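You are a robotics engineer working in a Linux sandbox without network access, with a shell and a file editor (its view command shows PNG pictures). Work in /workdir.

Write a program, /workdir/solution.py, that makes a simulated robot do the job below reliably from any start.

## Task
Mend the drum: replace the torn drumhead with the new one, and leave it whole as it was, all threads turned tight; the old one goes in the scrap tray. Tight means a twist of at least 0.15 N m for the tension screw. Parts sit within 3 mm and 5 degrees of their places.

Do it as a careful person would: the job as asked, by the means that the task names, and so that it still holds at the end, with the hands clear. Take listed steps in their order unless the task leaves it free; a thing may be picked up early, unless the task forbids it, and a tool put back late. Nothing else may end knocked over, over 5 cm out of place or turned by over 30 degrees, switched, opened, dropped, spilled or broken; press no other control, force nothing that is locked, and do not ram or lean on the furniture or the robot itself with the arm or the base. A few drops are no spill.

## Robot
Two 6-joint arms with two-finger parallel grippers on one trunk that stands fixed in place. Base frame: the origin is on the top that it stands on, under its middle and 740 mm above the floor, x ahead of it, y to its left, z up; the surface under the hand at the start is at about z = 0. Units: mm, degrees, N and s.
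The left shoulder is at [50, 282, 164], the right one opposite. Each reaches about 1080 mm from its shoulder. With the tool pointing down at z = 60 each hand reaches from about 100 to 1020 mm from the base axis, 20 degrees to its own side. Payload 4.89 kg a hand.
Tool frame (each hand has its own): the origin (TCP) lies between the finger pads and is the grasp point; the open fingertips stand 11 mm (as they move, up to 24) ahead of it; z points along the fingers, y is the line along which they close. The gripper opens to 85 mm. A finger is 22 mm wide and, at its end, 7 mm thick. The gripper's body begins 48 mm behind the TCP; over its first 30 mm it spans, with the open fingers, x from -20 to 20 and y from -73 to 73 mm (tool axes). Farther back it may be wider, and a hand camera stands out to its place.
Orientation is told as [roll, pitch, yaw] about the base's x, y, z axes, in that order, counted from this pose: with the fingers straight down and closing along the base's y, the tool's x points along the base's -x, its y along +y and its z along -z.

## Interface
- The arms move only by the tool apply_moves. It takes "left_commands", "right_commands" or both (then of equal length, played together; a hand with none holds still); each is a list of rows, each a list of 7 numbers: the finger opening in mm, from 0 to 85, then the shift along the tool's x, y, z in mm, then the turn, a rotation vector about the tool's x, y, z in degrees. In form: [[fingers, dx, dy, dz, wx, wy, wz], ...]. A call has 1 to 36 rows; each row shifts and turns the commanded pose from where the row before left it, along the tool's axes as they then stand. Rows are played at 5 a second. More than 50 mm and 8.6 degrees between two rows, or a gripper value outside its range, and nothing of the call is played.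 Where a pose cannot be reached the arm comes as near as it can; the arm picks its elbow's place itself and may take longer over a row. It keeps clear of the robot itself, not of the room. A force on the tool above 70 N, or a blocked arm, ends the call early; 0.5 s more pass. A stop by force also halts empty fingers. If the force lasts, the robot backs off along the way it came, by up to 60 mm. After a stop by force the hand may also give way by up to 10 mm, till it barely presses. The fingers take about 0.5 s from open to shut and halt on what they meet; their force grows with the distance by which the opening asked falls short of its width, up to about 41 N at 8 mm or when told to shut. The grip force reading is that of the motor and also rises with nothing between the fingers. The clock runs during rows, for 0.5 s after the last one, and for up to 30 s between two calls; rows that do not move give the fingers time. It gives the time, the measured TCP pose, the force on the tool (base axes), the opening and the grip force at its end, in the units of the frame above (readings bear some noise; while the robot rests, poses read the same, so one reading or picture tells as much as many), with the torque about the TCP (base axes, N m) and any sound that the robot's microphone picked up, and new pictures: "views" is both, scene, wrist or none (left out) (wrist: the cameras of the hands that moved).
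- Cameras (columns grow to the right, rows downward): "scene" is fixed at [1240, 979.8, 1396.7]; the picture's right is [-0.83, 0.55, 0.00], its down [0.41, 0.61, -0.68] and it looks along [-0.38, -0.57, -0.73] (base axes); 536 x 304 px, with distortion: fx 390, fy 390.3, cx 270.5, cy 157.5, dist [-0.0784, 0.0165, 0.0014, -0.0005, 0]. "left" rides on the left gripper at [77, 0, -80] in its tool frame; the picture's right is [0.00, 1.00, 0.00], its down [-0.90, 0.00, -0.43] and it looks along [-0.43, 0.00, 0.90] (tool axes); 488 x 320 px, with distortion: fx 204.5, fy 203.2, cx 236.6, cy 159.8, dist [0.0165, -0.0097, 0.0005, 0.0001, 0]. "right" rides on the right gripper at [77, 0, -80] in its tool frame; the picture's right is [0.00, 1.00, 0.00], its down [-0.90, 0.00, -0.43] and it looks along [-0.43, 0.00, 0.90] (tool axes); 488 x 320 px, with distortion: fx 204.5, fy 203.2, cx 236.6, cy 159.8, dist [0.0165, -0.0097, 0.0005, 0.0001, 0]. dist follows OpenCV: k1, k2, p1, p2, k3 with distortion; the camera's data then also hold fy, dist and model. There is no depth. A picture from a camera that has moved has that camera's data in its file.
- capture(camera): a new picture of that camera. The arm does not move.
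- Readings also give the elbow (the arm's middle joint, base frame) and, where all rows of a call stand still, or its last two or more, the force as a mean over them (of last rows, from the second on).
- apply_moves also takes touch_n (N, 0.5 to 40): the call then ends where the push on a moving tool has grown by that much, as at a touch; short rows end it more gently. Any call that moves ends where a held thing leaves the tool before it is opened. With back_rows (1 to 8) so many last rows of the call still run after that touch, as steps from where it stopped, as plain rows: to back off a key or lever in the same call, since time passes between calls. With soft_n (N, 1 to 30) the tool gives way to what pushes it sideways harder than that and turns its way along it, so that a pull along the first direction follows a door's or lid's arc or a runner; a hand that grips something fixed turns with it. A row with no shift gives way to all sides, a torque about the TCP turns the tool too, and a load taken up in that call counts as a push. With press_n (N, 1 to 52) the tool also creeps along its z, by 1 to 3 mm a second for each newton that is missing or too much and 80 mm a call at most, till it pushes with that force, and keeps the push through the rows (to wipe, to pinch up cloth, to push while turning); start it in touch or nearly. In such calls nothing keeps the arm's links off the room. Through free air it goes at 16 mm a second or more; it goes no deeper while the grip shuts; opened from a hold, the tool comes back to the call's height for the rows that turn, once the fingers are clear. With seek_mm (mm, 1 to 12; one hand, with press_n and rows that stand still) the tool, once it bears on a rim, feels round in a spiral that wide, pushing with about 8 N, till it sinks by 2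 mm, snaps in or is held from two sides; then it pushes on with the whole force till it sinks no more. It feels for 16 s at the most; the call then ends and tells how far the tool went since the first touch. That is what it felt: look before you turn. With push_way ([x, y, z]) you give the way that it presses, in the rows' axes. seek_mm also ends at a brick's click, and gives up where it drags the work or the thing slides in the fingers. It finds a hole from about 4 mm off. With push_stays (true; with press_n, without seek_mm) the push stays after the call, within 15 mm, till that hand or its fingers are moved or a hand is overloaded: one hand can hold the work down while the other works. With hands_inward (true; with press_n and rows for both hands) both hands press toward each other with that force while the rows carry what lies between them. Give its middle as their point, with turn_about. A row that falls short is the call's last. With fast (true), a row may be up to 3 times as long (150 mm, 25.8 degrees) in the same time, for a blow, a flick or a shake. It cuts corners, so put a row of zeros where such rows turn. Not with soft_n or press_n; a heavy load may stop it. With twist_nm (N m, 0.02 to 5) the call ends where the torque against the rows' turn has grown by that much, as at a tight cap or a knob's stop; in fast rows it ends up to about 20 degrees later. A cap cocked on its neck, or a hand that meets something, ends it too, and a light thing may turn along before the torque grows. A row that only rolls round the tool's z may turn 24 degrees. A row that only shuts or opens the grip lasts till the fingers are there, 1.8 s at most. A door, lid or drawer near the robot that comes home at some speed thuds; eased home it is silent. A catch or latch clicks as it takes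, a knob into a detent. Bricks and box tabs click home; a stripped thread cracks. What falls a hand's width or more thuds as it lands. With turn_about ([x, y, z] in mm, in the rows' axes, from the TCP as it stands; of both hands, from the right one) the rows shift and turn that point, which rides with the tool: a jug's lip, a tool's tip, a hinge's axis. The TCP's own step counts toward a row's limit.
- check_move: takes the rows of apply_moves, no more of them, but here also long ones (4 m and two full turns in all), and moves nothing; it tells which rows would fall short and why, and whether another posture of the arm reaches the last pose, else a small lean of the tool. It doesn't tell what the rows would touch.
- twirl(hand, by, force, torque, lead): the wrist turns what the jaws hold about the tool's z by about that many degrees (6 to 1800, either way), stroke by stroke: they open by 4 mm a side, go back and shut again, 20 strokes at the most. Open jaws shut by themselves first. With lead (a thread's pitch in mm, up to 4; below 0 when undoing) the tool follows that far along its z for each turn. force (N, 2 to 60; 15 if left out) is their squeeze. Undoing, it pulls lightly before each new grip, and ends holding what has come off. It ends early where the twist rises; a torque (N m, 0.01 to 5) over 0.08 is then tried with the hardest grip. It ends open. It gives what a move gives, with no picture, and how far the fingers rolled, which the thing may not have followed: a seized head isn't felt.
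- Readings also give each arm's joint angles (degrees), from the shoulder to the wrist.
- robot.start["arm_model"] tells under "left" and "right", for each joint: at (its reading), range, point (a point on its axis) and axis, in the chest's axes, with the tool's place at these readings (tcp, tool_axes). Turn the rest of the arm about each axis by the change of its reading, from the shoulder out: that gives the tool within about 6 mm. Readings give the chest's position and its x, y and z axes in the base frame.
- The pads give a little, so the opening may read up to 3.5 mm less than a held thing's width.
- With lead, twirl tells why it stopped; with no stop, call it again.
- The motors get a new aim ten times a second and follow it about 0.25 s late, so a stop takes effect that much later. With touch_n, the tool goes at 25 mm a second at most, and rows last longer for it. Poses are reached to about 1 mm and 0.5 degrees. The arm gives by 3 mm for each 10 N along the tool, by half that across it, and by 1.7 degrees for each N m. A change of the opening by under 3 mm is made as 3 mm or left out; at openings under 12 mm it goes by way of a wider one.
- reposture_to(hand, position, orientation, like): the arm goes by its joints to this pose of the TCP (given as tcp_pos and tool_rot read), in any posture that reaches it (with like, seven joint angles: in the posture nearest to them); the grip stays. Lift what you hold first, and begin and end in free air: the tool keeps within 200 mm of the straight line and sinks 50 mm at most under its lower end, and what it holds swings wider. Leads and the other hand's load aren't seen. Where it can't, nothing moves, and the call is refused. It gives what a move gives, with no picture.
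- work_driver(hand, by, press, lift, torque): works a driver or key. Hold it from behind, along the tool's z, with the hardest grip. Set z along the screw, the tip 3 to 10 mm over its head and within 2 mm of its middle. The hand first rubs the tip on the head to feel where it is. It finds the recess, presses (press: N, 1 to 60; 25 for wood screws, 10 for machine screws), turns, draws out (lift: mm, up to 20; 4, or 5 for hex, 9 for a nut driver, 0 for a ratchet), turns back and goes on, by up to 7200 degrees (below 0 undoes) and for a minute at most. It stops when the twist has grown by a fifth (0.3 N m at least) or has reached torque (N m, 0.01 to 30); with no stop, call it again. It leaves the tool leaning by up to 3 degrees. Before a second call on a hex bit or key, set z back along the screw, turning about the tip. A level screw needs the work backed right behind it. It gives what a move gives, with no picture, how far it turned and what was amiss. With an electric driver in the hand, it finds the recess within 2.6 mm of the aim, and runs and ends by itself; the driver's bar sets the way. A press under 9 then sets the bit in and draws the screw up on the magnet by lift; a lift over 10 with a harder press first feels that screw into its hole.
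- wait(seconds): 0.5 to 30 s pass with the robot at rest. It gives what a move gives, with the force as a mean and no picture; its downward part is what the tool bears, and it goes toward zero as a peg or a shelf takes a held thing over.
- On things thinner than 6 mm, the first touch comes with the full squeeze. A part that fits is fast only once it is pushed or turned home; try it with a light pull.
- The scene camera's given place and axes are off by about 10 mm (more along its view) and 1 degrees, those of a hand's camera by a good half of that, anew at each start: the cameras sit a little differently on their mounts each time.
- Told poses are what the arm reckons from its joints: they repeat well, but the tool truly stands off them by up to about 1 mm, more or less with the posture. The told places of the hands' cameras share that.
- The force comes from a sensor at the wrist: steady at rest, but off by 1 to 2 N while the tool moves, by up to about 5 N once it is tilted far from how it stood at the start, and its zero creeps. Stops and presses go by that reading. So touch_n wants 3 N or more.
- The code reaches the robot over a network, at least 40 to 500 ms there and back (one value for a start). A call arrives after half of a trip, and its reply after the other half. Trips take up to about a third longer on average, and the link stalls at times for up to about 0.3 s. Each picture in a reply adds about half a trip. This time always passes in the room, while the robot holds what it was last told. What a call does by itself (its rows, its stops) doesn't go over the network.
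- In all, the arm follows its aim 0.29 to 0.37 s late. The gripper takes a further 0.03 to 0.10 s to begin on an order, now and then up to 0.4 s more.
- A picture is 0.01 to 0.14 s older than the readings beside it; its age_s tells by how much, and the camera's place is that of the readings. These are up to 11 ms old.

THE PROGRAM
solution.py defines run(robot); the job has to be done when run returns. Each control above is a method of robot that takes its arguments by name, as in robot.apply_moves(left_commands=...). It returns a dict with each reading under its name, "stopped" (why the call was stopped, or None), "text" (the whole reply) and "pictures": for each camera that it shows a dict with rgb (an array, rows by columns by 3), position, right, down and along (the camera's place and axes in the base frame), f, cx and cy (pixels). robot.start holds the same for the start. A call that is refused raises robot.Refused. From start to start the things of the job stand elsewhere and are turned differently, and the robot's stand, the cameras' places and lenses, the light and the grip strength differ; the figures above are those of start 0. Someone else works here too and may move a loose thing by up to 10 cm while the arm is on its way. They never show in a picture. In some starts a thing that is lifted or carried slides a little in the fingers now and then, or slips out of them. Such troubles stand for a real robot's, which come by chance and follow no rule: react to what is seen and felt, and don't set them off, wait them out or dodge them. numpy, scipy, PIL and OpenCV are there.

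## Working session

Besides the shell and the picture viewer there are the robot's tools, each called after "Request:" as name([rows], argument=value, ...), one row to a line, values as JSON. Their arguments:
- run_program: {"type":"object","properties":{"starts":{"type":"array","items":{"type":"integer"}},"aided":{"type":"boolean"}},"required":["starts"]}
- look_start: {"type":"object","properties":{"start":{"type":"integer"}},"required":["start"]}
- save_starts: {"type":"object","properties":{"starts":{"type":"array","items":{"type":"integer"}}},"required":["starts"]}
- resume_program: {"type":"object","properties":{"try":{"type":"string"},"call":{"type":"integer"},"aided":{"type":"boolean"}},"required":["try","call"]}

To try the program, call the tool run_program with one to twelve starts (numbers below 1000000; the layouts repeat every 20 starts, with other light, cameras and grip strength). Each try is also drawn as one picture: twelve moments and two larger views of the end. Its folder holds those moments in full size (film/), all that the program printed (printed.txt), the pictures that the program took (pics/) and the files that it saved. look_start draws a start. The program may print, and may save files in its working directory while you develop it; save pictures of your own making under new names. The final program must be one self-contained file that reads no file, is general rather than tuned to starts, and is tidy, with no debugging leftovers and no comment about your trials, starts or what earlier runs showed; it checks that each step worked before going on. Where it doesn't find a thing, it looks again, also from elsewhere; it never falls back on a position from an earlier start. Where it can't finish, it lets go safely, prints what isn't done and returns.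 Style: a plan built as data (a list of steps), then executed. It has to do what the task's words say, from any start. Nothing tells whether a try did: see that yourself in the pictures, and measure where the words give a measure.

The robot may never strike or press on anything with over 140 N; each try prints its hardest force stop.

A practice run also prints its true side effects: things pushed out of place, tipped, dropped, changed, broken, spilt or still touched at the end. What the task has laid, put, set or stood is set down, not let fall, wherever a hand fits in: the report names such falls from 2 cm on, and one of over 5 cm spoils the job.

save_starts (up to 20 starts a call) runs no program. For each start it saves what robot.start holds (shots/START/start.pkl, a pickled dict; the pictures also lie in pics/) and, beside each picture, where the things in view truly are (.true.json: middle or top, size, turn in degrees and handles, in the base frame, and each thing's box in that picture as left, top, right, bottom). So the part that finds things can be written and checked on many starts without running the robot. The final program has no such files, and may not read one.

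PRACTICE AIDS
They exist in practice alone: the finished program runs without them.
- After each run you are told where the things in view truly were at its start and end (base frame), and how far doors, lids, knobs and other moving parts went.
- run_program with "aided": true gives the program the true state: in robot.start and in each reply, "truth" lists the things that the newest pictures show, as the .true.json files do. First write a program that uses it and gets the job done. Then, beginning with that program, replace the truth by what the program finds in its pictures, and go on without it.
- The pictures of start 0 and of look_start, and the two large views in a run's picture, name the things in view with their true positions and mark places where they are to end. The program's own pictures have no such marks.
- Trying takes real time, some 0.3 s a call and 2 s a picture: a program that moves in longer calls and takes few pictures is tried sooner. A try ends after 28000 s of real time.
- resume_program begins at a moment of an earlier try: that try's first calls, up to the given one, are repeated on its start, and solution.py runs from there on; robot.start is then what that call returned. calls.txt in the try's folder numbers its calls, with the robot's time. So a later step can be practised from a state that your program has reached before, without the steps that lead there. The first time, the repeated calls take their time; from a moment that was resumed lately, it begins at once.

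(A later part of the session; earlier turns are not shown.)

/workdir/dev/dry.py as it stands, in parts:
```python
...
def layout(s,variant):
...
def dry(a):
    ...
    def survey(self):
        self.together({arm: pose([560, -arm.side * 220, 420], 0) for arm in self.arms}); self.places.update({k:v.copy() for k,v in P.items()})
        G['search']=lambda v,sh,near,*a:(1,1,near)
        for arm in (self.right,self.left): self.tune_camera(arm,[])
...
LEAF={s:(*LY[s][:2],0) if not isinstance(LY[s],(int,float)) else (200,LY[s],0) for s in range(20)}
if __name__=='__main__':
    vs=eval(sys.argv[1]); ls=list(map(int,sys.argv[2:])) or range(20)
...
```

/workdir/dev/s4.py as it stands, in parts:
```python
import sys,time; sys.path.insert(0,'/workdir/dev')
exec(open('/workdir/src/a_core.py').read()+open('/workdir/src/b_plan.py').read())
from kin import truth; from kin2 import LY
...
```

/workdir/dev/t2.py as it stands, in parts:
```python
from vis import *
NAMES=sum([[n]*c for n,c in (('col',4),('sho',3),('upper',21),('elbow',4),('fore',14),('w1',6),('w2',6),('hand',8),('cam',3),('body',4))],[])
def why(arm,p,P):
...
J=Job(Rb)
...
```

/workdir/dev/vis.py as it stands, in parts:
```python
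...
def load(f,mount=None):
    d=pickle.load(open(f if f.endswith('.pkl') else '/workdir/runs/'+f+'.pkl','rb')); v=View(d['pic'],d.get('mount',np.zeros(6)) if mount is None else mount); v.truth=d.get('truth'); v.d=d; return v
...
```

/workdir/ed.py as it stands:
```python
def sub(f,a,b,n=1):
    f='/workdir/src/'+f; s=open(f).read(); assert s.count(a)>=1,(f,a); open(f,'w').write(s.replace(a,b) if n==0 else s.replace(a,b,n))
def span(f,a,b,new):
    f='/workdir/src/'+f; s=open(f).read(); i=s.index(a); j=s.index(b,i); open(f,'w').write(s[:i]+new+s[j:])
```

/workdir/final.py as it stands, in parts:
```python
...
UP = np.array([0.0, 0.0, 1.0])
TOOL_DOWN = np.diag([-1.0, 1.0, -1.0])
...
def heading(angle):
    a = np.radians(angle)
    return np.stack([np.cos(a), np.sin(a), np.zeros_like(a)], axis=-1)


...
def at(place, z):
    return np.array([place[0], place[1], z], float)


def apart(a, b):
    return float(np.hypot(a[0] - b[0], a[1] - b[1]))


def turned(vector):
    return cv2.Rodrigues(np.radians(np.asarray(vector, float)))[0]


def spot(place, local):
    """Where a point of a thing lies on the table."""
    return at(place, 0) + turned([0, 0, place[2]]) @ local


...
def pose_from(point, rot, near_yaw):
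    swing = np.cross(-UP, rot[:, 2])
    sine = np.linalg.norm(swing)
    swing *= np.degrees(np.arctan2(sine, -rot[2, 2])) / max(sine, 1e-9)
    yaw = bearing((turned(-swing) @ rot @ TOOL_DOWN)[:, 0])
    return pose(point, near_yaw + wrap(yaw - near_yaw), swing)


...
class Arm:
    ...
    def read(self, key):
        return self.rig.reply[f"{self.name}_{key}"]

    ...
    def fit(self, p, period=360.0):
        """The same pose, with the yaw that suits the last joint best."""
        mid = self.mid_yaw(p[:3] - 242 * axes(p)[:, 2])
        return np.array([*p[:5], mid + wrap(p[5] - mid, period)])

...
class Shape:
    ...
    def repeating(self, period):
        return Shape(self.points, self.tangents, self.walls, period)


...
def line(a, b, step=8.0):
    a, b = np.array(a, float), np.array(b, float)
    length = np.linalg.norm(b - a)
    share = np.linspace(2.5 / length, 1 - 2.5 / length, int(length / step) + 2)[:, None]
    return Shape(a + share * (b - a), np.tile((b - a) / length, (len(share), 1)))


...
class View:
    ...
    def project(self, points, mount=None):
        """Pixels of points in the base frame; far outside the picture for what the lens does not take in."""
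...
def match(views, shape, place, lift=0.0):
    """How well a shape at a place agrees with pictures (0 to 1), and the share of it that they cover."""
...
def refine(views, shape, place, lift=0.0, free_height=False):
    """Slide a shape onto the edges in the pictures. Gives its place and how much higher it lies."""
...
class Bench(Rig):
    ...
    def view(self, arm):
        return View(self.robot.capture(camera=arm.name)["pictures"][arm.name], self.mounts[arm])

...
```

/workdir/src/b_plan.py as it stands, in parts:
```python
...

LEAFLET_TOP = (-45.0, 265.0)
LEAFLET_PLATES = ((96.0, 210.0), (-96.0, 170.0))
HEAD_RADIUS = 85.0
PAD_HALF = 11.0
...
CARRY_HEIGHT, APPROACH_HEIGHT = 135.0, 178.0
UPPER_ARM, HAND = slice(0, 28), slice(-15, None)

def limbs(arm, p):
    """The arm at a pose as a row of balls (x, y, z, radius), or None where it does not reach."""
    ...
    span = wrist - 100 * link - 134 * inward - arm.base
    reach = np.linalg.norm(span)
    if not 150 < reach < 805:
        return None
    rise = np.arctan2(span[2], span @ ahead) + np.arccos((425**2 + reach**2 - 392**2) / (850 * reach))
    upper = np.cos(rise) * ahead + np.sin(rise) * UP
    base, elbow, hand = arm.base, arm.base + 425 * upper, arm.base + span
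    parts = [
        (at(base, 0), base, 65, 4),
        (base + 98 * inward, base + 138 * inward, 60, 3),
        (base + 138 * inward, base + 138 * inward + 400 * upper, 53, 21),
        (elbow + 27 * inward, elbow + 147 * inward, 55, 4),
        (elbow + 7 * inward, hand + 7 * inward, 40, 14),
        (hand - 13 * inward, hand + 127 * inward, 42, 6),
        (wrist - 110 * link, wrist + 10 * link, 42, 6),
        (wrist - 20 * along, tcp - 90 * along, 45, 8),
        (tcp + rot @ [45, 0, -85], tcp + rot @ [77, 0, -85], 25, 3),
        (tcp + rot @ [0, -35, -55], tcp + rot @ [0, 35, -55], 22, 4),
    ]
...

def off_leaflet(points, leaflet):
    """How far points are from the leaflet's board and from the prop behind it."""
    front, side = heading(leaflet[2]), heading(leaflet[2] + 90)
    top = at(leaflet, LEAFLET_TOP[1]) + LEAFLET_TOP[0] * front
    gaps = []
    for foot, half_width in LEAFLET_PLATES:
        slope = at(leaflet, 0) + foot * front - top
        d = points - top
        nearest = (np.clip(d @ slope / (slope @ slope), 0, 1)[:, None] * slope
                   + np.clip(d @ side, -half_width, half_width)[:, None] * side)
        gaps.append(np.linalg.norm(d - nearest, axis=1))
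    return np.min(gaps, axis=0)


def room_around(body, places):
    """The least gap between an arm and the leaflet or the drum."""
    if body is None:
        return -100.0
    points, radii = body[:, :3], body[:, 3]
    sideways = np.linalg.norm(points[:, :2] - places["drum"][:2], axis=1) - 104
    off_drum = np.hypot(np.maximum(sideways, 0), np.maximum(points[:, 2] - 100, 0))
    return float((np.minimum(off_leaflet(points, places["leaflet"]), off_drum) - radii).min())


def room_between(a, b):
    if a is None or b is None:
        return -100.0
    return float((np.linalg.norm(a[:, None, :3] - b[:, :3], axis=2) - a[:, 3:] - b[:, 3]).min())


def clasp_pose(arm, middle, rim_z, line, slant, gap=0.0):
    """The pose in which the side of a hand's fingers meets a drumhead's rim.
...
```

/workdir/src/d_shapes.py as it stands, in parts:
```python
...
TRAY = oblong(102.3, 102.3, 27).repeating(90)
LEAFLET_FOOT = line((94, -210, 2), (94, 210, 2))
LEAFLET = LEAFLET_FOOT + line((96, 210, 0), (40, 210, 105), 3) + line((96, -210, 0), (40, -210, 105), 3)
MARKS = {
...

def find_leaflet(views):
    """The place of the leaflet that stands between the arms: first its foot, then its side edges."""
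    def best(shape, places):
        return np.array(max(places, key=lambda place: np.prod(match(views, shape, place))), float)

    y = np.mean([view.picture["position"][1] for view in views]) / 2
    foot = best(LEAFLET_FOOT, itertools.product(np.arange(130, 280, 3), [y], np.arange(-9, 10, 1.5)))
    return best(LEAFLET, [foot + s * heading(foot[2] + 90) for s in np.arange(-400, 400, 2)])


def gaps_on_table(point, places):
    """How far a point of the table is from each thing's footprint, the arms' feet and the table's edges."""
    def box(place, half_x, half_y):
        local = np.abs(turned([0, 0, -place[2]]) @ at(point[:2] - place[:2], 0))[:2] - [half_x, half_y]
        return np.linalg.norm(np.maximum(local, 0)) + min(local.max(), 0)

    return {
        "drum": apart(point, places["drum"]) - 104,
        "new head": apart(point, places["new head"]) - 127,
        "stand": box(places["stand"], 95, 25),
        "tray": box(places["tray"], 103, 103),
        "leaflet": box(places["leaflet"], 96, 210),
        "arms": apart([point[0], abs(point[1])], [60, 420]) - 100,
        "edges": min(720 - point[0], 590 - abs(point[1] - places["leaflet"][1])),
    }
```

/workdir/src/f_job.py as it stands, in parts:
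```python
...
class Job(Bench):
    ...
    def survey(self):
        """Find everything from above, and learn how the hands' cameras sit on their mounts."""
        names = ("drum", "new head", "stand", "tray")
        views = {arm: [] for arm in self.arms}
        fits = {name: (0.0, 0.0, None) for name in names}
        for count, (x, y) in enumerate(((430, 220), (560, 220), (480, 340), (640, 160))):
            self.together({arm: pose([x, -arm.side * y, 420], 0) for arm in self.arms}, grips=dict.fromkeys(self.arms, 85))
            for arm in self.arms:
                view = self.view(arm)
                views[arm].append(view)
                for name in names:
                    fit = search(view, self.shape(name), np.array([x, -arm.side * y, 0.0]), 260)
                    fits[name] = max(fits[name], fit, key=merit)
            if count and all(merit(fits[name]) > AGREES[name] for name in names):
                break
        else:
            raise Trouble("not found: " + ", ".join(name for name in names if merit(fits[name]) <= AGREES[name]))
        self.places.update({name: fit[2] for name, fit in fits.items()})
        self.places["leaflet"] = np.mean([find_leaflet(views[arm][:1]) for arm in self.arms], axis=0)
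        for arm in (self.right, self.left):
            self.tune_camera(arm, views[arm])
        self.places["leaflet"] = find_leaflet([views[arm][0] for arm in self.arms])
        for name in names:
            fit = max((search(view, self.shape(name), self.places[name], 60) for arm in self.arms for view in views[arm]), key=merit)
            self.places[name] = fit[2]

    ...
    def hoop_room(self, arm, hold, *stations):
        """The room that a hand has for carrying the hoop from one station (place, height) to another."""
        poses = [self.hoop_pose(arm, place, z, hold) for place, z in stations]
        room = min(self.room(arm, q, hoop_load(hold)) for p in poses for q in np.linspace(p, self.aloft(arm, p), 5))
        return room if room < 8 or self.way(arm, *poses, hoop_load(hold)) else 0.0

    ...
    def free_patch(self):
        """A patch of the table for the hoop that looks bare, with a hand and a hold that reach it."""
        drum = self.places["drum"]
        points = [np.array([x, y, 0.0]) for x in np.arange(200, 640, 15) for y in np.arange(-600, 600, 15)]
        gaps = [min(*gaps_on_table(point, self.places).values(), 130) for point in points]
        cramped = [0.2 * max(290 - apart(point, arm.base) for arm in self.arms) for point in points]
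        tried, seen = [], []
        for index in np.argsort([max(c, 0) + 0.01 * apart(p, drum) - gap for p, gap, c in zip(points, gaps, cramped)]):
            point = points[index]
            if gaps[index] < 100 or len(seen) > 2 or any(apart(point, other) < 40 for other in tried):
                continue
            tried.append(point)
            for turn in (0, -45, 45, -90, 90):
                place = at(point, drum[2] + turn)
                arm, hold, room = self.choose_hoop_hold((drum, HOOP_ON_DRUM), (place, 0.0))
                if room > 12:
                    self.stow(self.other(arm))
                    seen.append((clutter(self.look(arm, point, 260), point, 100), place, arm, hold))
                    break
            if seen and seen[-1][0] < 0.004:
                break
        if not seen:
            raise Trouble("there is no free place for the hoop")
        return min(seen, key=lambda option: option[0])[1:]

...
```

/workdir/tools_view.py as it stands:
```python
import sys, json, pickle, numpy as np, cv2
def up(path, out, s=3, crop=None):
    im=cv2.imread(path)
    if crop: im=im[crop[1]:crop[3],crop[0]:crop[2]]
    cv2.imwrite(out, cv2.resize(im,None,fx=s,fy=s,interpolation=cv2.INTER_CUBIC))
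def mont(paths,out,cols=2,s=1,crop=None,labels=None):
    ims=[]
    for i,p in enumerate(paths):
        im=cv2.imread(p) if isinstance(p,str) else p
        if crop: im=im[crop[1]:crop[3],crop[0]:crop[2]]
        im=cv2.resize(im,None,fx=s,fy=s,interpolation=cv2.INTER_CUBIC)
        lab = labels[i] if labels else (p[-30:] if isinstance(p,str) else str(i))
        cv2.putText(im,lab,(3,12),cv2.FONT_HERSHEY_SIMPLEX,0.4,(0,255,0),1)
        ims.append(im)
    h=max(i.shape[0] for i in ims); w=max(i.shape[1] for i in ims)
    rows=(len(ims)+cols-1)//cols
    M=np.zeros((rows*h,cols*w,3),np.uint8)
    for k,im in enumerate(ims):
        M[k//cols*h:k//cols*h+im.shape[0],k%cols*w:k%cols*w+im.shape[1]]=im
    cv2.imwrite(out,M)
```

View /workdir/v/a.png

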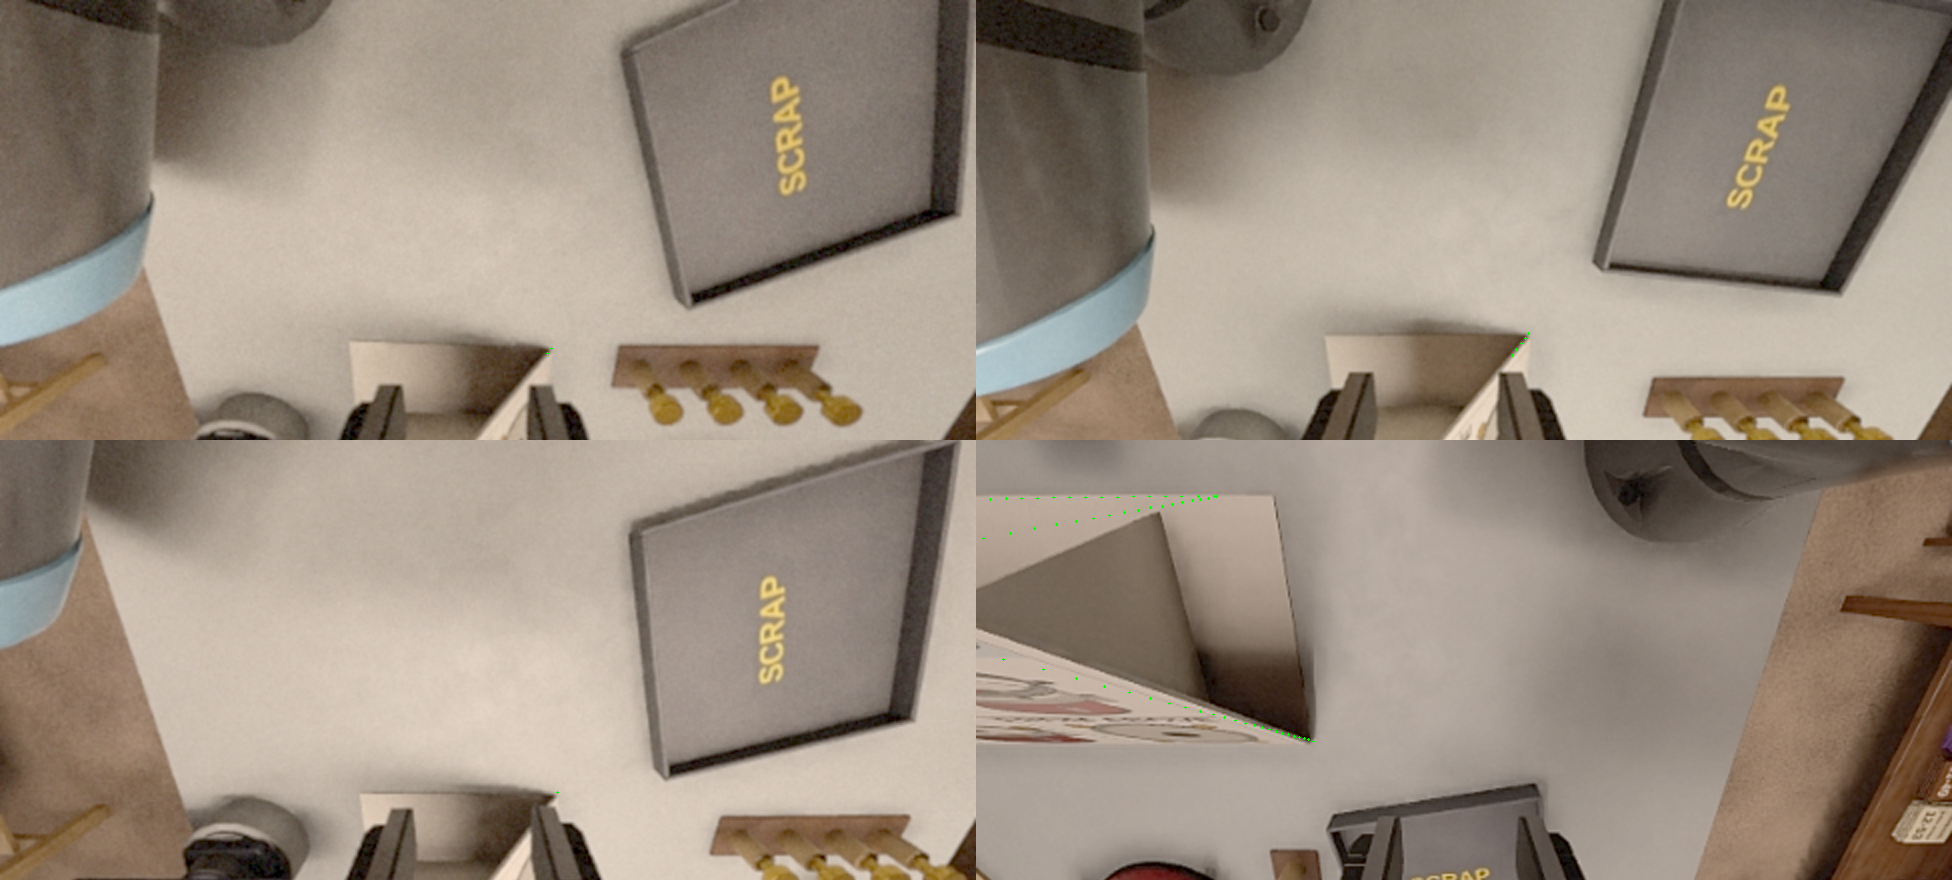

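```bash
cd /workdir/dev; cat > t8.py <<'E'
from vis import *
v=load('024_start36/v0227l'); T=[t for t in v.truth if 'leaflet' in t['name'] and 'centre' in t][0]; leaf=np.array([*T['centre'][:2],T['yaw']-90.]); print(T)
def back(u,w,fix,val):
    px=np.array([(u-976+.5)/2-.5,(w-440+.5)/2-.5]); free=[i for i in range(3) if i!=fix]
    def f(x):
        p=np.zeros(3); p[fix]=val; p[free]=x; return v.project(spot(leaf,p)[None])[0]-px
    r=optimize.least_squares(f,[0,100]); p=np.zeros(3); p[fix]=val; p[free]=r.x; return p
print('board edge',back(976,628,1,210),back(1100,671,1,210),back(1310,742,1,210))
print('base corner',back(1273,496,2,2)); a=back(1160,512,2,2); print('wedge foot',a,back(1205,700,2,2))
print('wedge back edge',back(976,589,1,a[1]))
E
python t8.py
```

```text
{'name': 'drum leaflet', 'centre': [199.0, -82.0, 133.0], 'size': [420.0, 193.0, 265.0], 'yaw': 90.0, 'tilt': 0, 'foot_top_z': [0.0, 265.0]}
board edge [-36.71 210.   236.  ] [-17.07 210.   202.15] [ 93.21 210.     9.23]
base corner [-95.64 210.56   2.  ]
wedge foot [-86.03 127.29   2.  ] [ 55.59 122.33   2.  ]
wedge back edge [-42.53 127.29 153.04]
```

```bash
cd /workdir; cat > /tmp/e.py <<'E'
from ed import *
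span('b_plan.py','LEAFLET_TOP =','HEAD_RADIUS','''LEAFLET_PLATES = (((96, 0, 0), (-54, 0, 265), 210), ((-88, 0, 0), (-25, 0, 212), 128), ((96, 0, 0), (-96, 0, 0), 210))
''')
span('b_plan.py','def off_leaflet','def room_around','''def off_leaflet(points, leaflet):
    """How far points are from the leaflet's board, its prop and its base."""
    local = (points - at(leaflet, 0)) @ turned([0, 0, leaflet[2]])
    gaps = []
    for foot, top, half_width in LEAFLET_PLATES:
        d, slope = local - foot, np.subtract(top, foot)
        nearest = np.clip(d @ slope / (slope @ slope), 0, 1)[:, None] * slope
        nearest[:, 1] = np.clip(d[:, 1], -half_width, half_width)
        gaps.append(np.linalg.norm(d - nearest, axis=1))
    return np.min(gaps, axis=0)


''')
sub('b_plan.py','''        (base + 98 * inward, base + 138 * inward, 60, 3),
''','''        (base + 98 * inward, base + 158 * inward, 62, 3),
        (base + 203 * inward + 50 * ahead, base + 203 * inward + 22 * ahead + 48 * UP, 22, 3),
''')
sub('b_plan.py','slice(0, 28)','slice(0, 31)')
sub('d_shapes.py','''line((94, -210, 2), (94, 210, 2))''','''line((96, -210, 2), (96, 210, 2))''')
sub('d_shapes.py','''line((96, 210, 0), (40, 210, 105), 3) + line((96, -210, 0), (40, -210, 105), 3)''','''line((97, 210, 2), (38, 210, 105), 3) + line((97, -210, 2), (38, -210, 105), 3)''')
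span('d_shapes.py','def find_leaflet','def gaps_on_table','''def find_leaflet(views):
    """The place of the leaflet that stands between the arms: first lines that may be its foot, then its sides."""
    def agreement(place, shape=LEAFLET):
        return np.prod(match(views, shape, place))

    y = np.mean([view.picture["position"][1] for view in views]) / 2
    grid = np.array([[(x, y, yaw) for x in np.arange(130.0, 280.0, 2)] for yaw in np.arange(-8.0, 8.1)])
    scores = np.array([[agreement(place, LEAFLET_FOOT) for place in row] for row in grid])
    peaks = scores == ndimage.maximum_filter(scores, 3)
    places = []
    for foot in grid[peaks][np.argsort(-scores[peaks])[:5]]:
        place = max((foot + shift * heading(foot[2] + 90) for shift in np.arange(-400, 400, 2)), key=agreement)
        places.append(refine(views, LEAFLET.repeating(360), place)[0])
    return max(places, key=agreement)


''')
E
python /tmp/e.py; cd dev; sed -i "s/('sho',3),/('sho',3),('rim',3),/" t2.py; cat > t6.py <<'E'
from t2 import *
import re,vis
def poses(d):
    out=[]; last={}
    for l in open(d+'/log.txt'):
        m=re.match(r'#(\d+) t=\S+ ([lr]) (\[.*?\]) (\[.*?\])',l)
        if m:
            arm=J.left if m[2]=='l' else J.right; rot=Rotation.from_euler('xyz',eval(m[4]),degrees=True).as_matrix()@TOOL_DOWN; p=arm.fit(pose_from(eval(m[3]),rot,0))
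            if arm not in last or np.abs(p-last[arm])[:5].max()>3: out.append((int(m[1]),arm,p)); last[arm]=p
    return out
def one(d):
    fs=sorted(glob.glob(d+'/v0*.pkl'))
    T=[t for f in fs[:14] for t in pickle.load(open(f,'rb'))['truth'] if 'leaflet' in t['name'] and 'centre' in t][0]; leaf=np.array([*T['centre'][:2],T['yaw']-90.])
    res=[]
    for n,arm,p in poses(d):
        b=limbs(arm,p)
        if b is None: continue
        l=off_leaflet(b[:,:3],leaf)-b[:,3]; res.append((round(l.min()),NAMES[l.argmin()],n,arm.name[0]))
    last=load(fs[-1]); vs=[load(fs[0],None),load(fs[1],None)]
    for v in vs: v.mount=[load(f).mount for f in fs if f[-5]==('l' if v is vs[0] else 'r')][-1]
    t=time.time(); est=find_leaflet(vs); t=time.time()-t
    raw=np.mean([find_leaflet([load(f,np.zeros(6))]) for f in fs[:2]],axis=0)
    return f"{d[-2:]} {sorted(res)[0]} err {np.round(est-leaf,1)} {np.prod(match(vs,LEAFLET,est)):.2f} raw {np.round(raw-leaf)} {t:.1f}s"
with ProcessPoolExecutor(2) as ex:
    for r in ex.map(one,sorted(glob.glob('/workdir/runs/02[34]_*'))): print(r)
E
python t6.py
```

```text
20 (11, 'upper', 268, 'r') err [-0.2 -0.4 -0. ] 0.62 raw [-3. 10. -0.] 1.9s
21 (9, 'upper', 38, 'r') err [-0.4 -5.9  0.6] 0.45 raw [-8. -4.  1.] 1.9s
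22 (6, 'upper', 189, 'r') err [ 0.8 -0.1 -0.1] 0.60 raw [-5.  1.  0.] 1.8s
23 (10, 'upper', 284, 'r') err [ 0.8 -0.2 -0.1] 0.61 raw [ 3. -3.  0.] 1.9s
24 (27, 'rim', 16, 'r') err [-1.  12.4 -0.4] 0.38 raw [-4.  7. -0.] 1.8s
25 (23, 'upper', 223, 'r') err [ 0.8  0.7 -0.2] 0.51 raw [-4.  4. -0.] 1.8s
26 (21, 'rim', 264, 'r') err [-0.4  0.9 -0.1] 0.61 raw [-4.  1. -0.] 1.9s
27 (-7, 'upper', 187, 'r') err [-0.8 -1.8  0.3] 0.42 raw [ -2. -18.  -0.] 1.9s
28 (11, 'col', 1, 'r') err [-4.6  0.6 -0.4] 0.39 raw [ 0.  1. -0.] 1.9s
29 (23, 'upper', 232, 'r') err [1.3 0.8 0.1] 0.56 raw [-1.  8.  0.] 1.9s
30 (-8, 'rim', 225, 'r') err [-0.8  0.4 -0.1] 0.60 raw [-2. -2. -0.] 1.9s
31 (30, 'upper', 224, 'r') err [ 0.2  1.  -0.1] 0.51 raw [-6.  0.  0.] 2.0s
32 (19, 'rim', 16, 'r') err [0.1 0.9 0. ] 0.59 raw [ 3. -4.  0.] 2.0s
33 (1, 'upper', 273, 'r') err [1.6 0.9 0. ] 0.65 raw [3. 5. 0.] 1.9s
34 (7, 'upper', 261, 'r') err [ 0.  -0.8  0.2] 0.52 raw [-2. -2.  0.] 1.9s
35 (13, 'upper', 277, 'r') err [-0.5  0.8 -0.1] 0.62 raw [-5. -5. -0.] 2.0s
36 (14, 'rim', 272, 'r') err [-0.7  0.5 -0.7] 0.52 raw [ 1. -4. -1.] 2.0s
37 (11, 'upper', 287, 'r') err [ 1.4  0.  -0.2] 0.59 raw [ 8. -3. -0.] 2.0s
38 (-16, 'rim', 275, 'r') err [ 1.2  1.4 -0.2] 0.60 raw [-2. -3.  0.] 1.9s
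39 (21, 'rim', 288, 'r') err [-2.5  1.8 -1.6] 0.39 raw [-8.  5.  1.] 2.0s
47 (1, 'upper', 307, 'r') err [ 0.9 -0.3  0.3] 0.49 raw [-5. -4.  1.] 1.9s
48 (11, 'col', 1, 'r') err [0.2 0.4 0.2] 0.55 raw [3. 3. 0.] 2.0s
```

```bash
cd /workdir; cat > /tmp/e.py <<'E'
from ed import *
sub('d_shapes.py','(38, 210, 105), 3)','(1, 210, 170), 4)')
sub('d_shapes.py','(38, -210, 105), 3)','(1, -210, 170), 4)')
sub('f_job.py','((430, 220), (560, 220), (480, 340), (640, 160))','((370, 240), (540, 220), (480, 340), (640, 160))')
E
python /tmp/e.py; cd dev; sed -i 's/pose(\[560, -arm.side \* 220, 420\]/pose([540, -arm.side * 220, 420]/' dry.py; python - <<'E'
s=open('dry.py').read()
s=s[:s.index('LEAF={')]+"""LX={0:(200,0),1:(201,1),2:(200,0),3:(203,0),4:(198,2),5:(199,1),6:(200,-1),7:(198,-1),8:(205,0),9:(197,-1),10:(200,0),11:(199,-1),12:(197,-1),13:(200,0),14:(197,2),15:(200,0),16:(199,0),17:(207,0),18:(197,-1),19:(199,0)}
LEAF={s:(LX[s][0],LY[s],LX[s][1]) for s in range(20)}
"""+s[s.index("if __name__"):]
open('dry.py','w').write(s)
E
time python dry.py "[0]"
```

```text
0.0  ok  hoop [230.0, 270.0] 
1.0  ok shift 110 hoop [230.0, 255.0] 
2.0  ok shift 19 hoop [245.0, 270.0] 
3.0  ok  hoop [605.0, -195.0] 
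4.0  ok  hoop [410.0, 30.0] 
5.0  ok  hoop [575.0, -450.0] {'put the torn head in the scrap tray': (4, 'left', [417.0, 376.0, 153.0, -8.0, -6.0, 130.0])}
6.0  ok  hoop [245.0, 270.0] 
7.0  FAIL seat the new head: the hands have no room to carry the drumhead seat_new_head>plan_clasp {'point': [619.0, -109.0, 178.0]} shift 30 hoop [215.0, 240.0] 
8.0  FAIL find the things: the right hand cannot get a view survey>tune_camera>look {'point': [585.0, -147.0, 127.0]}  hoop [0, 0] 
9.0  ok  hoop [350.0, -435.0] 
10.0  ok  hoop [620.0, -360.0] 
11.0  FAIL lay the hoop aside: there is no free place for the hoop lay_hoop_aside>free_patch {'point': [440.0, -315.0, 0.0]}  hoop [0, 0] 
12.0  ok  hoop [215.0, 240.0] 
13.0  ok  hoop [230.0, 270.0] 
14.0  ok  hoop [230.0, 255.0] 
15.0  ok  hoop [230.0, 255.0] 
16.0  ok  hoop [215.0, 255.0] 
17.0  ok  hoop [230.0, 255.0] 
18.0  ok shift 140 hoop [245.0, 285.0] 
19.0  ok shift 29 hoop [230.0, 270.0] 
real	3m28.978s
user	6m39.999s
sys	0m0.101s
```

```bash
cd /workdir; cat > /tmp/e.py <<'E'
from ed import *
sub('b_plan.py','        (at(base, 0), base, 65, 4),\n','')
sub('b_plan.py','slice(0, 31)','slice(0, 27)')
sub('f_job.py','apart(point, other) < 40 for','apart(point, other) < 25 for')
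sub('f_job.py','                if room > 12:\n','                if room > 6:\n')
sub('f_job.py','return room if room < 8 or','return room if room < 0 or')
E
python /tmp/e.py; cd dev; sed -i "s/('col',4),//" t2.py; cat > t9.py <<'E'
from t2 import *
from dry import layout
for s,drum in ((7,[619,-109,41]),(8,None)):
  P=layout(s,0)
  if drum: P['drum']=np.array(drum,float)
  print(s,P)
  for name,pt,gap in (('src',at(P['new head'],31),8),('src hi',at(P['new head'],178),8),('tgt',at(P['drum'],83),5),('tgt hi',at(P['drum'],178),8)):
    o=''
    for line in range(0,250,15):
      sl=list(itertools.product((0,10,-10,20,-20),(0,10,-10),(-180,)))
      bodies=[[limbs(arm,arm.fit(clasp_pose(arm,pt,pt[2],line,s,gap))) for s in sl] for arm in J.arms]
      L,R=([room_around(b,P) for b in row] for row in bodies)
      b=[min(L[a],R[b],room_between(bodies[0][a],bodies[1][b])-5) for a in range(len(sl)) for b in range(len(sl)) if min(L[a],R[b])>0]
      o+=f' {line}:{max(L):.0f}/{max(R):.0f}/{max(b,default=-1):.0f}'
    print(name,o)
E
python t9.py
```

```text
7 {'drum': array([ 619., -109.,   41.]), 'new head': array([ 427., -371.,  100.]), 'stand': array([465.,  14.,  17.]), 'tray': array([457., 230.,  96.]), 'leaflet': array([ 198., -111.,   -1.])}
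src  0:22/-14/-1 15:40/11/11 30:48/-6/-1 45:51/-13/-1 60:59/-12/-1 75:88/-20/-1 90:98/-23/-1 105:98/-24/-1 120:90/-20/-1 135:73/-16/-1 150:57/-10/-1 165:36/-4/-1 180:49/2/2 195:64/8/8 210:62/16/6 225:60/25/5 240:46/35/2
src hi  0:57/-14/-1 15:79/11/11 30:96/-6/-1 45:114/-13/-1 60:131/-12/-1 75:147/-12/-1 90:148/-13/-1 105:149/-14/-1 120:147/-14/-1 135:132/-4/-1 150:115/6/6 165:108/15/12 180:101/24/24 195:105/34/19 210:113/43/19 225:94/54/6 240:72/67/-5
tgt  0:42/41/34 15:42/20/20 30:42/36/36 45:42/31/31 60:42/31/31 75:42/26/26 90:42/20/20 105:42/14/14 120:42/5/5 135:42/-1/-1 150:42/-5/-1 165:42/-6/-1 180:42/-5/-1 195:42/1/1 210:42/8/2 225:42/15/6 240:42/20/0
tgt hi  0:98/75/75 15:107/55/37 30:115/64/64 45:115/64/64 60:122/55/55 75:126/48/48 90:129/40/40 105:136/30/30 120:136/21/21 135:136/13/13 150:136/8/8 165:136/5/5 180:136/6/6 195:132/13/10 210:126/21/9 225:125/29/13 240:115/37/4
8 {'drum': array([ 585., -147.,  178.]), 'new head': array([ 409., -390.,   88.]), 'stand': array([560.,  13.,   1.]), 'tray': array([457., 214., 107.]), 'leaflet': array([ 205., -152.,    0.])}
src  0:37/-16/-1 15:51/5/5 30:44/-14/-1 45:35/-24/-1 60:41/-32/-1 75:68/-28/-1 90:81/-22/-1 105:79/-18/-1 120:75/-16/-1 135:62/-8/-1 150:33/-2/-1 165:11/4/-55 180:18/10/1 195:36/17/11 210:42/25/8 225:41/33/4 240:38/44/2
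src hi  0:75/-16/-1 15:99/5/5 30:118/-14/-1 45:138/-16/-1 60:152/-32/-1 75:150/-26/-1 90:153/-18/-1 105:148/-17/-1 120:142/-16/-1 135:123/-5/-1 150:105/6/6 165:84/15/12 180:75/24/24 195:87/38/22 210:98/51/12 225:102/58/9 240:72/62/-12
tgt  0:42/42/34 15:42/-100/-1 30:42/42/41 45:42/41/41 60:42/35/34 75:42/31/31 90:42/31/31 105:42/25/25 120:42/19/19 135:42/13/13 150:42/11/11 165:42/10/10 180:42/13/13 195:42/20/12 210:42/22/17 225:42/27/17 240:42/31/11
tgt hi  0:124/93/92 15:126/40/40 30:126/74/74 45:133/75/75 60:137/70/70 75:137/63/63 90:137/54/54 105:137/44/44 120:137/34/34 135:137/27/27 150:137/23/23 165:137/22/22 180:137/26/26 195:137/34/25 210:137/42/25 225:131/49/24 240:126/56/10
```

```bash
cd /workdir; ls; wc -l src/*.py; cat src/a_core.py
```

```text
dev
ed.py
final.py
lg.py
mk.sh
pics
res.py
runs
shots
solution.py
src
start0
tools_view.py
v
  204 src/a_core.py
  122 src/b_plan.py
  232 src/c_vision.py
   72 src/d_shapes.py
   61 src/dev.py
  110 src/e_bench.py
  620 src/f_job.py
 1421 total
"""Mend the drum: swap the torn head for the new one and turn the tension screws tight.

Units are mm, degrees, N and N m, in the robot's base frame. A tool pose is the six numbers
(x, y, z, tilt about x, tilt about y, yaw); a thing's place is (x, y, yaw).
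"""
import itertools

import cv2
import numpy as np
from scipy import ndimage, optimize
from scipy.spatial.transform import Rotation

UP = np.array([0.0, 0.0, 1.0])
TOOL_DOWN = np.diag([-1.0, 1.0, -1.0])


class Trouble(Exception):
    """A step did not work out."""


# ---------------------------------------------------------------- geometry

def heading(angle):
    a = np.radians(angle)
    return np.stack([np.cos(a), np.sin(a), np.zeros_like(a)], axis=-1)


def bearing(v):
    return np.degrees(np.arctan2(v[1], v[0]))


def wrap(angle, period=360.0):
    return (angle + period / 2) % period - period / 2


def at(place, z):
    return np.array([place[0], place[1], z], float)


def apart(a, b):
    return float(np.hypot(a[0] - b[0], a[1] - b[1]))


def turned(vector):
    return cv2.Rodrigues(np.radians(np.asarray(vector, float)))[0]


def spot(place, local):
    """Where a point of a thing lies on the table."""
    return at(place, 0) + turned([0, 0, place[2]]) @ local


def pose(point, yaw, tilt=(0.0, 0.0)):
    return np.array([*point, tilt[0], tilt[1], yaw], float)


def axes(p):
    return turned([p[3], p[4], 0]) @ turned([0, 0, p[5]]) @ TOOL_DOWN


def pose_from(point, rot, near_yaw):
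    swing = np.cross(-UP, rot[:, 2])
    sine = np.linalg.norm(swing)
    swing *= np.degrees(np.arctan2(sine, -rot[2, 2])) / max(sine, 1e-9)
    yaw = bearing((turned(-swing) @ rot @ TOOL_DOWN)[:, 0])
    return pose(point, near_yaw + wrap(yaw - near_yaw), swing)


def tip_pose(tip, point, yaw):
    """The upright pose that brings a point given in the tool's axes to a point of the room."""
    return pose(point - axes(pose(point, yaw)) @ tip, yaw)


def raised(p, z):
    return np.array([p[0], p[1], z, *p[3:]], float)


ROUND_ABOUT = [np.zeros(3)] + [r * heading(360 * i / n) for r, n in ((2.2, 6), (4.5, 10)) for i in range(n)]


def between(a, b, step, turn=8.2):
    """Poses that lead from a to b in steps no longer than asked."""
    n = int(np.ceil(max(np.linalg.norm(b[:3] - a[:3]) / step, np.linalg.norm(b[3:] - a[3:]) / turn, 1)))
    return [a + (b - a) * (i + 1) / n for i in range(n)]


# ---------------------------------------------------------------- the robot

class Arm:
    """One arm: its readings and the pose it was last told to take."""

    def __init__(self, rig, name, side):
        self.rig, self.name, self.side = rig, name, side
        self.base = np.array([60.0, -420.0 * side, 164.0])
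        self.home = pose([340, 20 - 308 * side, 400], 0)
        self.aim = self.pose
        self.grip = min(85.0, self.opening)
        self.load = None

    def read(self, key):
        return self.rig.reply[f"{self.name}_{key}"]

    @property
    def pose(self):
        joints = self.read("joint angles")
        rot = Rotation.from_euler("xyz", self.read("tool_rot"), degrees=True).as_matrix() @ TOOL_DOWN
        return pose_from(self.read("tcp_pos"), rot, self.side * (joints[0] - joints[6]))

    @property
    def opening(self):
        return self.read("opening")

    @property
    def force(self):
        return np.array(self.rig.reply.get(f"{self.name}_mean force", self.read("contact_force")), float)

    @property
    def twist(self):
        return self.read("torque")[2]

    def mid_yaw(self, point):
        """The yaw at which the last joint stands in the middle of its range."""
        reach = max(apart(point, self.base), 135.0)
        return bearing(np.asarray(point)[:3] - self.base) - self.side * np.degrees(np.arcsin(134 / reach))

    def fit(self, p, period=360.0):
        """The same pose, with the yaw that suits the last joint best."""
        mid = self.mid_yaw(p[:3] - 242 * axes(p)[:, 2])
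        return np.array([*p[:5], mid + wrap(p[5] - mid, period)])

    def rows(self, poses, grip):
        rows, last = [], self.aim
        for p in poses:
            frame = axes(last)
            turn = Rotation.from_matrix(frame.T @ axes(p)).as_rotvec(degrees=True)
            rows.append([float(v) for v in (grip, *(frame.T @ (p[:3] - last[:3])), *np.round(turn, 6))])
            last = p
        return rows

    def go(self, *targets, grip=None, step=45.0, **options):
        poses = []
        for target in targets:
            poses += between(poses[-1] if poses else self.aim, np.asarray(target, float), step)
        return self.rig.play({self: poses}, {self: grip}, **options)

    def shift(self, vector, **options):
        return self.go(self.aim + [*vector, 0, 0, 0], **options)

    def roll(self, yaw, **options):
        target = np.array([*self.aim[:5], yaw])
        return self.rig.play({self: between(self.aim, target, 45.0, 23.5)}, **options)

    def fingers(self, grip, rows=2):
        return self.rig.play({self: [self.aim] * rows}, {self: grip})

    def rest(self):
        """Stand still for a moment and give the mean force."""
        self.rig.play({self: [self.aim] * 3})
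        return self.force

    def trust_readings(self, share=0.5):
        self.aim = self.aim + share * (self.pose - self.aim)

    def settle(self, target, within=0.6):
        """Take out what is left between the measured pose and a target."""
        for _ in range(3):
            miss = target - self.pose
            if np.abs(miss[:3]).max() < within and np.abs(miss[3:]).max() < 0.6 * within:
                break
            self.go(self.aim + 0.8 * miss)
        self.aim = np.array(target, float)


class Rig:
    """Both arms, and the calls that move them."""

    def __init__(self, robot):
        self.robot, self.reply = robot, robot.start
        self.left, self.right = Arm(self, "left", -1), Arm(self, "right", 1)
        self.arms = (self.left, self.right)

    def other(self, arm):
        return self.left if arm is self.right else self.right

    def together(self, targets, step=45.0, **options):
        count = max(len(between(arm.aim, p, step)) for arm, p in targets.items())
        return self.play({arm: np.linspace(arm.aim, p, count + 1)[1:] for arm, p in targets.items()}, **options)

    def play(self, paths, grips=None, **options):
        """Take each arm through its poses, one a row. False if the move was cut short."""
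        length = max(len(poses) for poses in paths.values())
        paths = {arm: list(poses) + [poses[-1]] * (length - len(poses)) for arm, poses in paths.items()}
        for arm, grip in (grips or {}).items():
            arm.grip = arm.grip if grip is None else grip
        for start in range(0, length, 36):
            part = {arm: poses[start:start + 36] for arm, poses in paths.items()}
            rows = {f"{arm.name}_commands": arm.rows(poses, arm.grip) for arm, poses in part.items()}
            self.reply = self.robot.apply_moves(**rows, **options)
            cut = bool(self.reply["stopped"]) or any(w in self.reply["text"] for w in ("out of reach", "measured one"))
            for arm, poses in part.items():
                arm.aim = arm.pose if cut else poses[-1]
            if cut:
                return False
        return True
```

```bash
cd /workdir; cat src/b_plan.py
```

```text
# ---------------------------------------------------------------- keeping the arms clear

LEAFLET_PLATES = (((96, 0, 0), (-54, 0, 265), 210), ((-88, 0, 0), (-25, 0, 212), 128), ((96, 0, 0), (-96, 0, 0), 210))
HEAD_RADIUS = 85.0
PAD_HALF = 11.0
FINGERTIP = 23.3
CLASP_OPENING = 22.0
CARRY_HEIGHT, APPROACH_HEIGHT = 135.0, 178.0
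UPPER_ARM, HAND = slice(0, 27), slice(-15, None)


def limbs(arm, p):
    """The arm at a pose as a row of balls (x, y, z, radius), or None where it does not reach."""
    rot = axes(p)
    tcp, along = p[:3], rot[:, 2]
    wrist = tcp - 242 * along
    if apart(wrist, arm.base) < 200 or abs(p[5] - arm.mid_yaw(wrist)) > 168:
        return None
    ahead = heading(arm.mid_yaw(wrist))
    inward = arm.side * np.cross(UP, ahead)
    link = arm.side * np.cross(along, inward)
    link /= np.linalg.norm(link)
    span = wrist - 100 * link - 134 * inward - arm.base
    reach = np.linalg.norm(span)
    if not 150 < reach < 805:
        return None
    rise = np.arctan2(span[2], span @ ahead) + np.arccos((425**2 + reach**2 - 392**2) / (850 * reach))
    upper = np.cos(rise) * ahead + np.sin(rise) * UP
    base, elbow, hand = arm.base, arm.base + 425 * upper, arm.base + span
    parts = [
        (base + 98 * inward, base + 158 * inward, 62, 3),
        (base + 203 * inward + 50 * ahead, base + 203 * inward + 22 * ahead + 48 * UP, 22, 3),
        (base + 138 * inward, base + 138 * inward + 400 * upper, 53, 21),
        (elbow + 27 * inward, elbow + 147 * inward, 55, 4),
        (elbow + 7 * inward, hand + 7 * inward, 40, 14),
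        (hand - 13 * inward, hand + 127 * inward, 42, 6),
        (wrist - 110 * link, wrist + 10 * link, 42, 6),
        (wrist - 20 * along, tcp - 90 * along, 45, 8),
        (tcp + rot @ [45, 0, -85], tcp + rot @ [77, 0, -85], 25, 3),
        (tcp + rot @ [0, -35, -55], tcp + rot @ [0, 35, -55], 22, 4),
    ]
    body = np.vstack([np.linspace([*a, radius], [*b, radius], count) for a, b, radius, count in parts])
    return body if room_between(body[UPPER_ARM], body[HAND]) > 10 else None


def off_leaflet(points, leaflet):
    """How far points are from the leaflet's board, its prop and its base."""
    local = (points - at(leaflet, 0)) @ turned([0, 0, leaflet[2]])
    gaps = []
    for foot, top, half_width in LEAFLET_PLATES:
        d, slope = local - foot, np.subtract(top, foot)
        nearest = np.clip(d @ slope / (slope @ slope), 0, 1)[:, None] * slope
        nearest[:, 1] = np.clip(d[:, 1], -half_width, half_width)
        gaps.append(np.linalg.norm(d - nearest, axis=1))
    return np.min(gaps, axis=0)


def room_around(body, places):
    """The least gap between an arm and the leaflet or the drum."""
    if body is None:
        return -100.0
    points, radii = body[:, :3], body[:, 3]
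    sideways = np.linalg.norm(points[:, :2] - places["drum"][:2], axis=1) - 104
    off_drum = np.hypot(np.maximum(sideways, 0), np.maximum(points[:, 2] - 100, 0))
    return float((np.minimum(off_leaflet(points, places["leaflet"]), off_drum) - radii).min())


def room_between(a, b):
    if a is None or b is None:
        return -100.0
    return float((np.linalg.norm(a[:, None, :3] - b[:, :3], axis=2) - a[:, 3:] - b[:, 3]).min())


def clasp_pose(arm, middle, rim_z, line, slant, gap=0.0):
    """The pose in which the side of a hand's fingers meets a drumhead's rim.

    The left hand stands in the direction `line` from the head's middle and the right one opposite.
    A slant is (roll about that line, lean away from the head, the tool's yaw from that line).
    """
    roll, lean, twist = slant
    out = -arm.side * heading(line)
    rot = turned(roll * heading(line)) @ turned(lean * np.cross(UP, out)) @ axes(pose([0, 0, 0], line + twist))
    height = rim_z + (1.0 if lean > 0 else 8.0 if lean < 0 else 4.5)
    overlap = (4.0 if lean > 0 else 6.5 if lean < 0 else 3.0) + 18 * abs(np.sin(np.radians(roll)))
    touch = at(middle, height) + (np.sqrt(HEAD_RADIUS**2 - PAD_HALF**2) + gap) * out
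    point = touch - rot @ [-np.sign(out @ rot[:, 0]) * PAD_HALF, 0, FINGERTIP - overlap]
    return pose_from(point, rot, line + twist)


def plan_clasp(arms, places, source, target, slants, squarely=None):
    """Choose how two hands carry a drumhead between two points (x, y, height of its rim).

    Gives the line through the hands at the source and at the target, and each hand's slant. With
    `squarely`, the line at the target lies at that angle or at a right angle to it.
    """
    lines = np.arange(30.0, 211.0, 10.0) + (squarely or 0) % 10
    shares = np.linspace(0, 1, 4)
    stations = [(at(source, APPROACH_HEIGHT), 8.0), (source, 8.0),
                *((at(source + share * (target - source), CARRY_HEIGHT), 0.0) for share in shares),
                (target, 5.0), (at(target, APPROACH_HEIGHT), 8.0)]
    room = np.full((len(stations), len(lines), len(slants[0]), len(slants[1])), -100.0)
    for (i, (point, gap)), (j, angle) in itertools.product(enumerate(stations), enumerate(lines)):
        bodies = [[limbs(arm, clasp_pose(arm, point, point[2], angle, slant, gap)) for slant in choice]
                  for arm, choice in zip(arms, slants)]
        left, right = ([room_around(body, places) for body in row] for row in bodies)
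        for a, b in np.argwhere(np.minimum.outer(left, right) > 0):
            room[i, j, a, b] = min(left[a], right[b], room_between(bodies[0][a], bodies[1][b]) - 5, 20.0)
    effort = np.add.outer(*(np.abs(np.array(choice)[:, :2]) @ [0.12, 0.1] for choice in slants))
    options = []
    for first, last in itertools.product(range(len(lines)), repeat=2):
        if squarely is None or abs(wrap(lines[last] - squarely, 90)) < 1:
            along = np.round(first + np.r_[0, 0, shares, 1, 1] * (last - first)).astype(int)
            least = room[range(len(stations)), along].min(axis=0)
            a, b = np.unravel_index(np.argmax(least - effort), least.shape)
            merit = least[a, b] - effort[a, b] - 0.1 * abs(last - first)
            options.append((merit, least[a, b], lines[first], lines[last], slants[0][a], slants[1][b]))
    _, least, first, last, *chosen = max(options)
    if least < 2:
        raise Trouble("the hands have no room to carry the drumhead")
    return first, last, dict(zip(arms, chosen))
```

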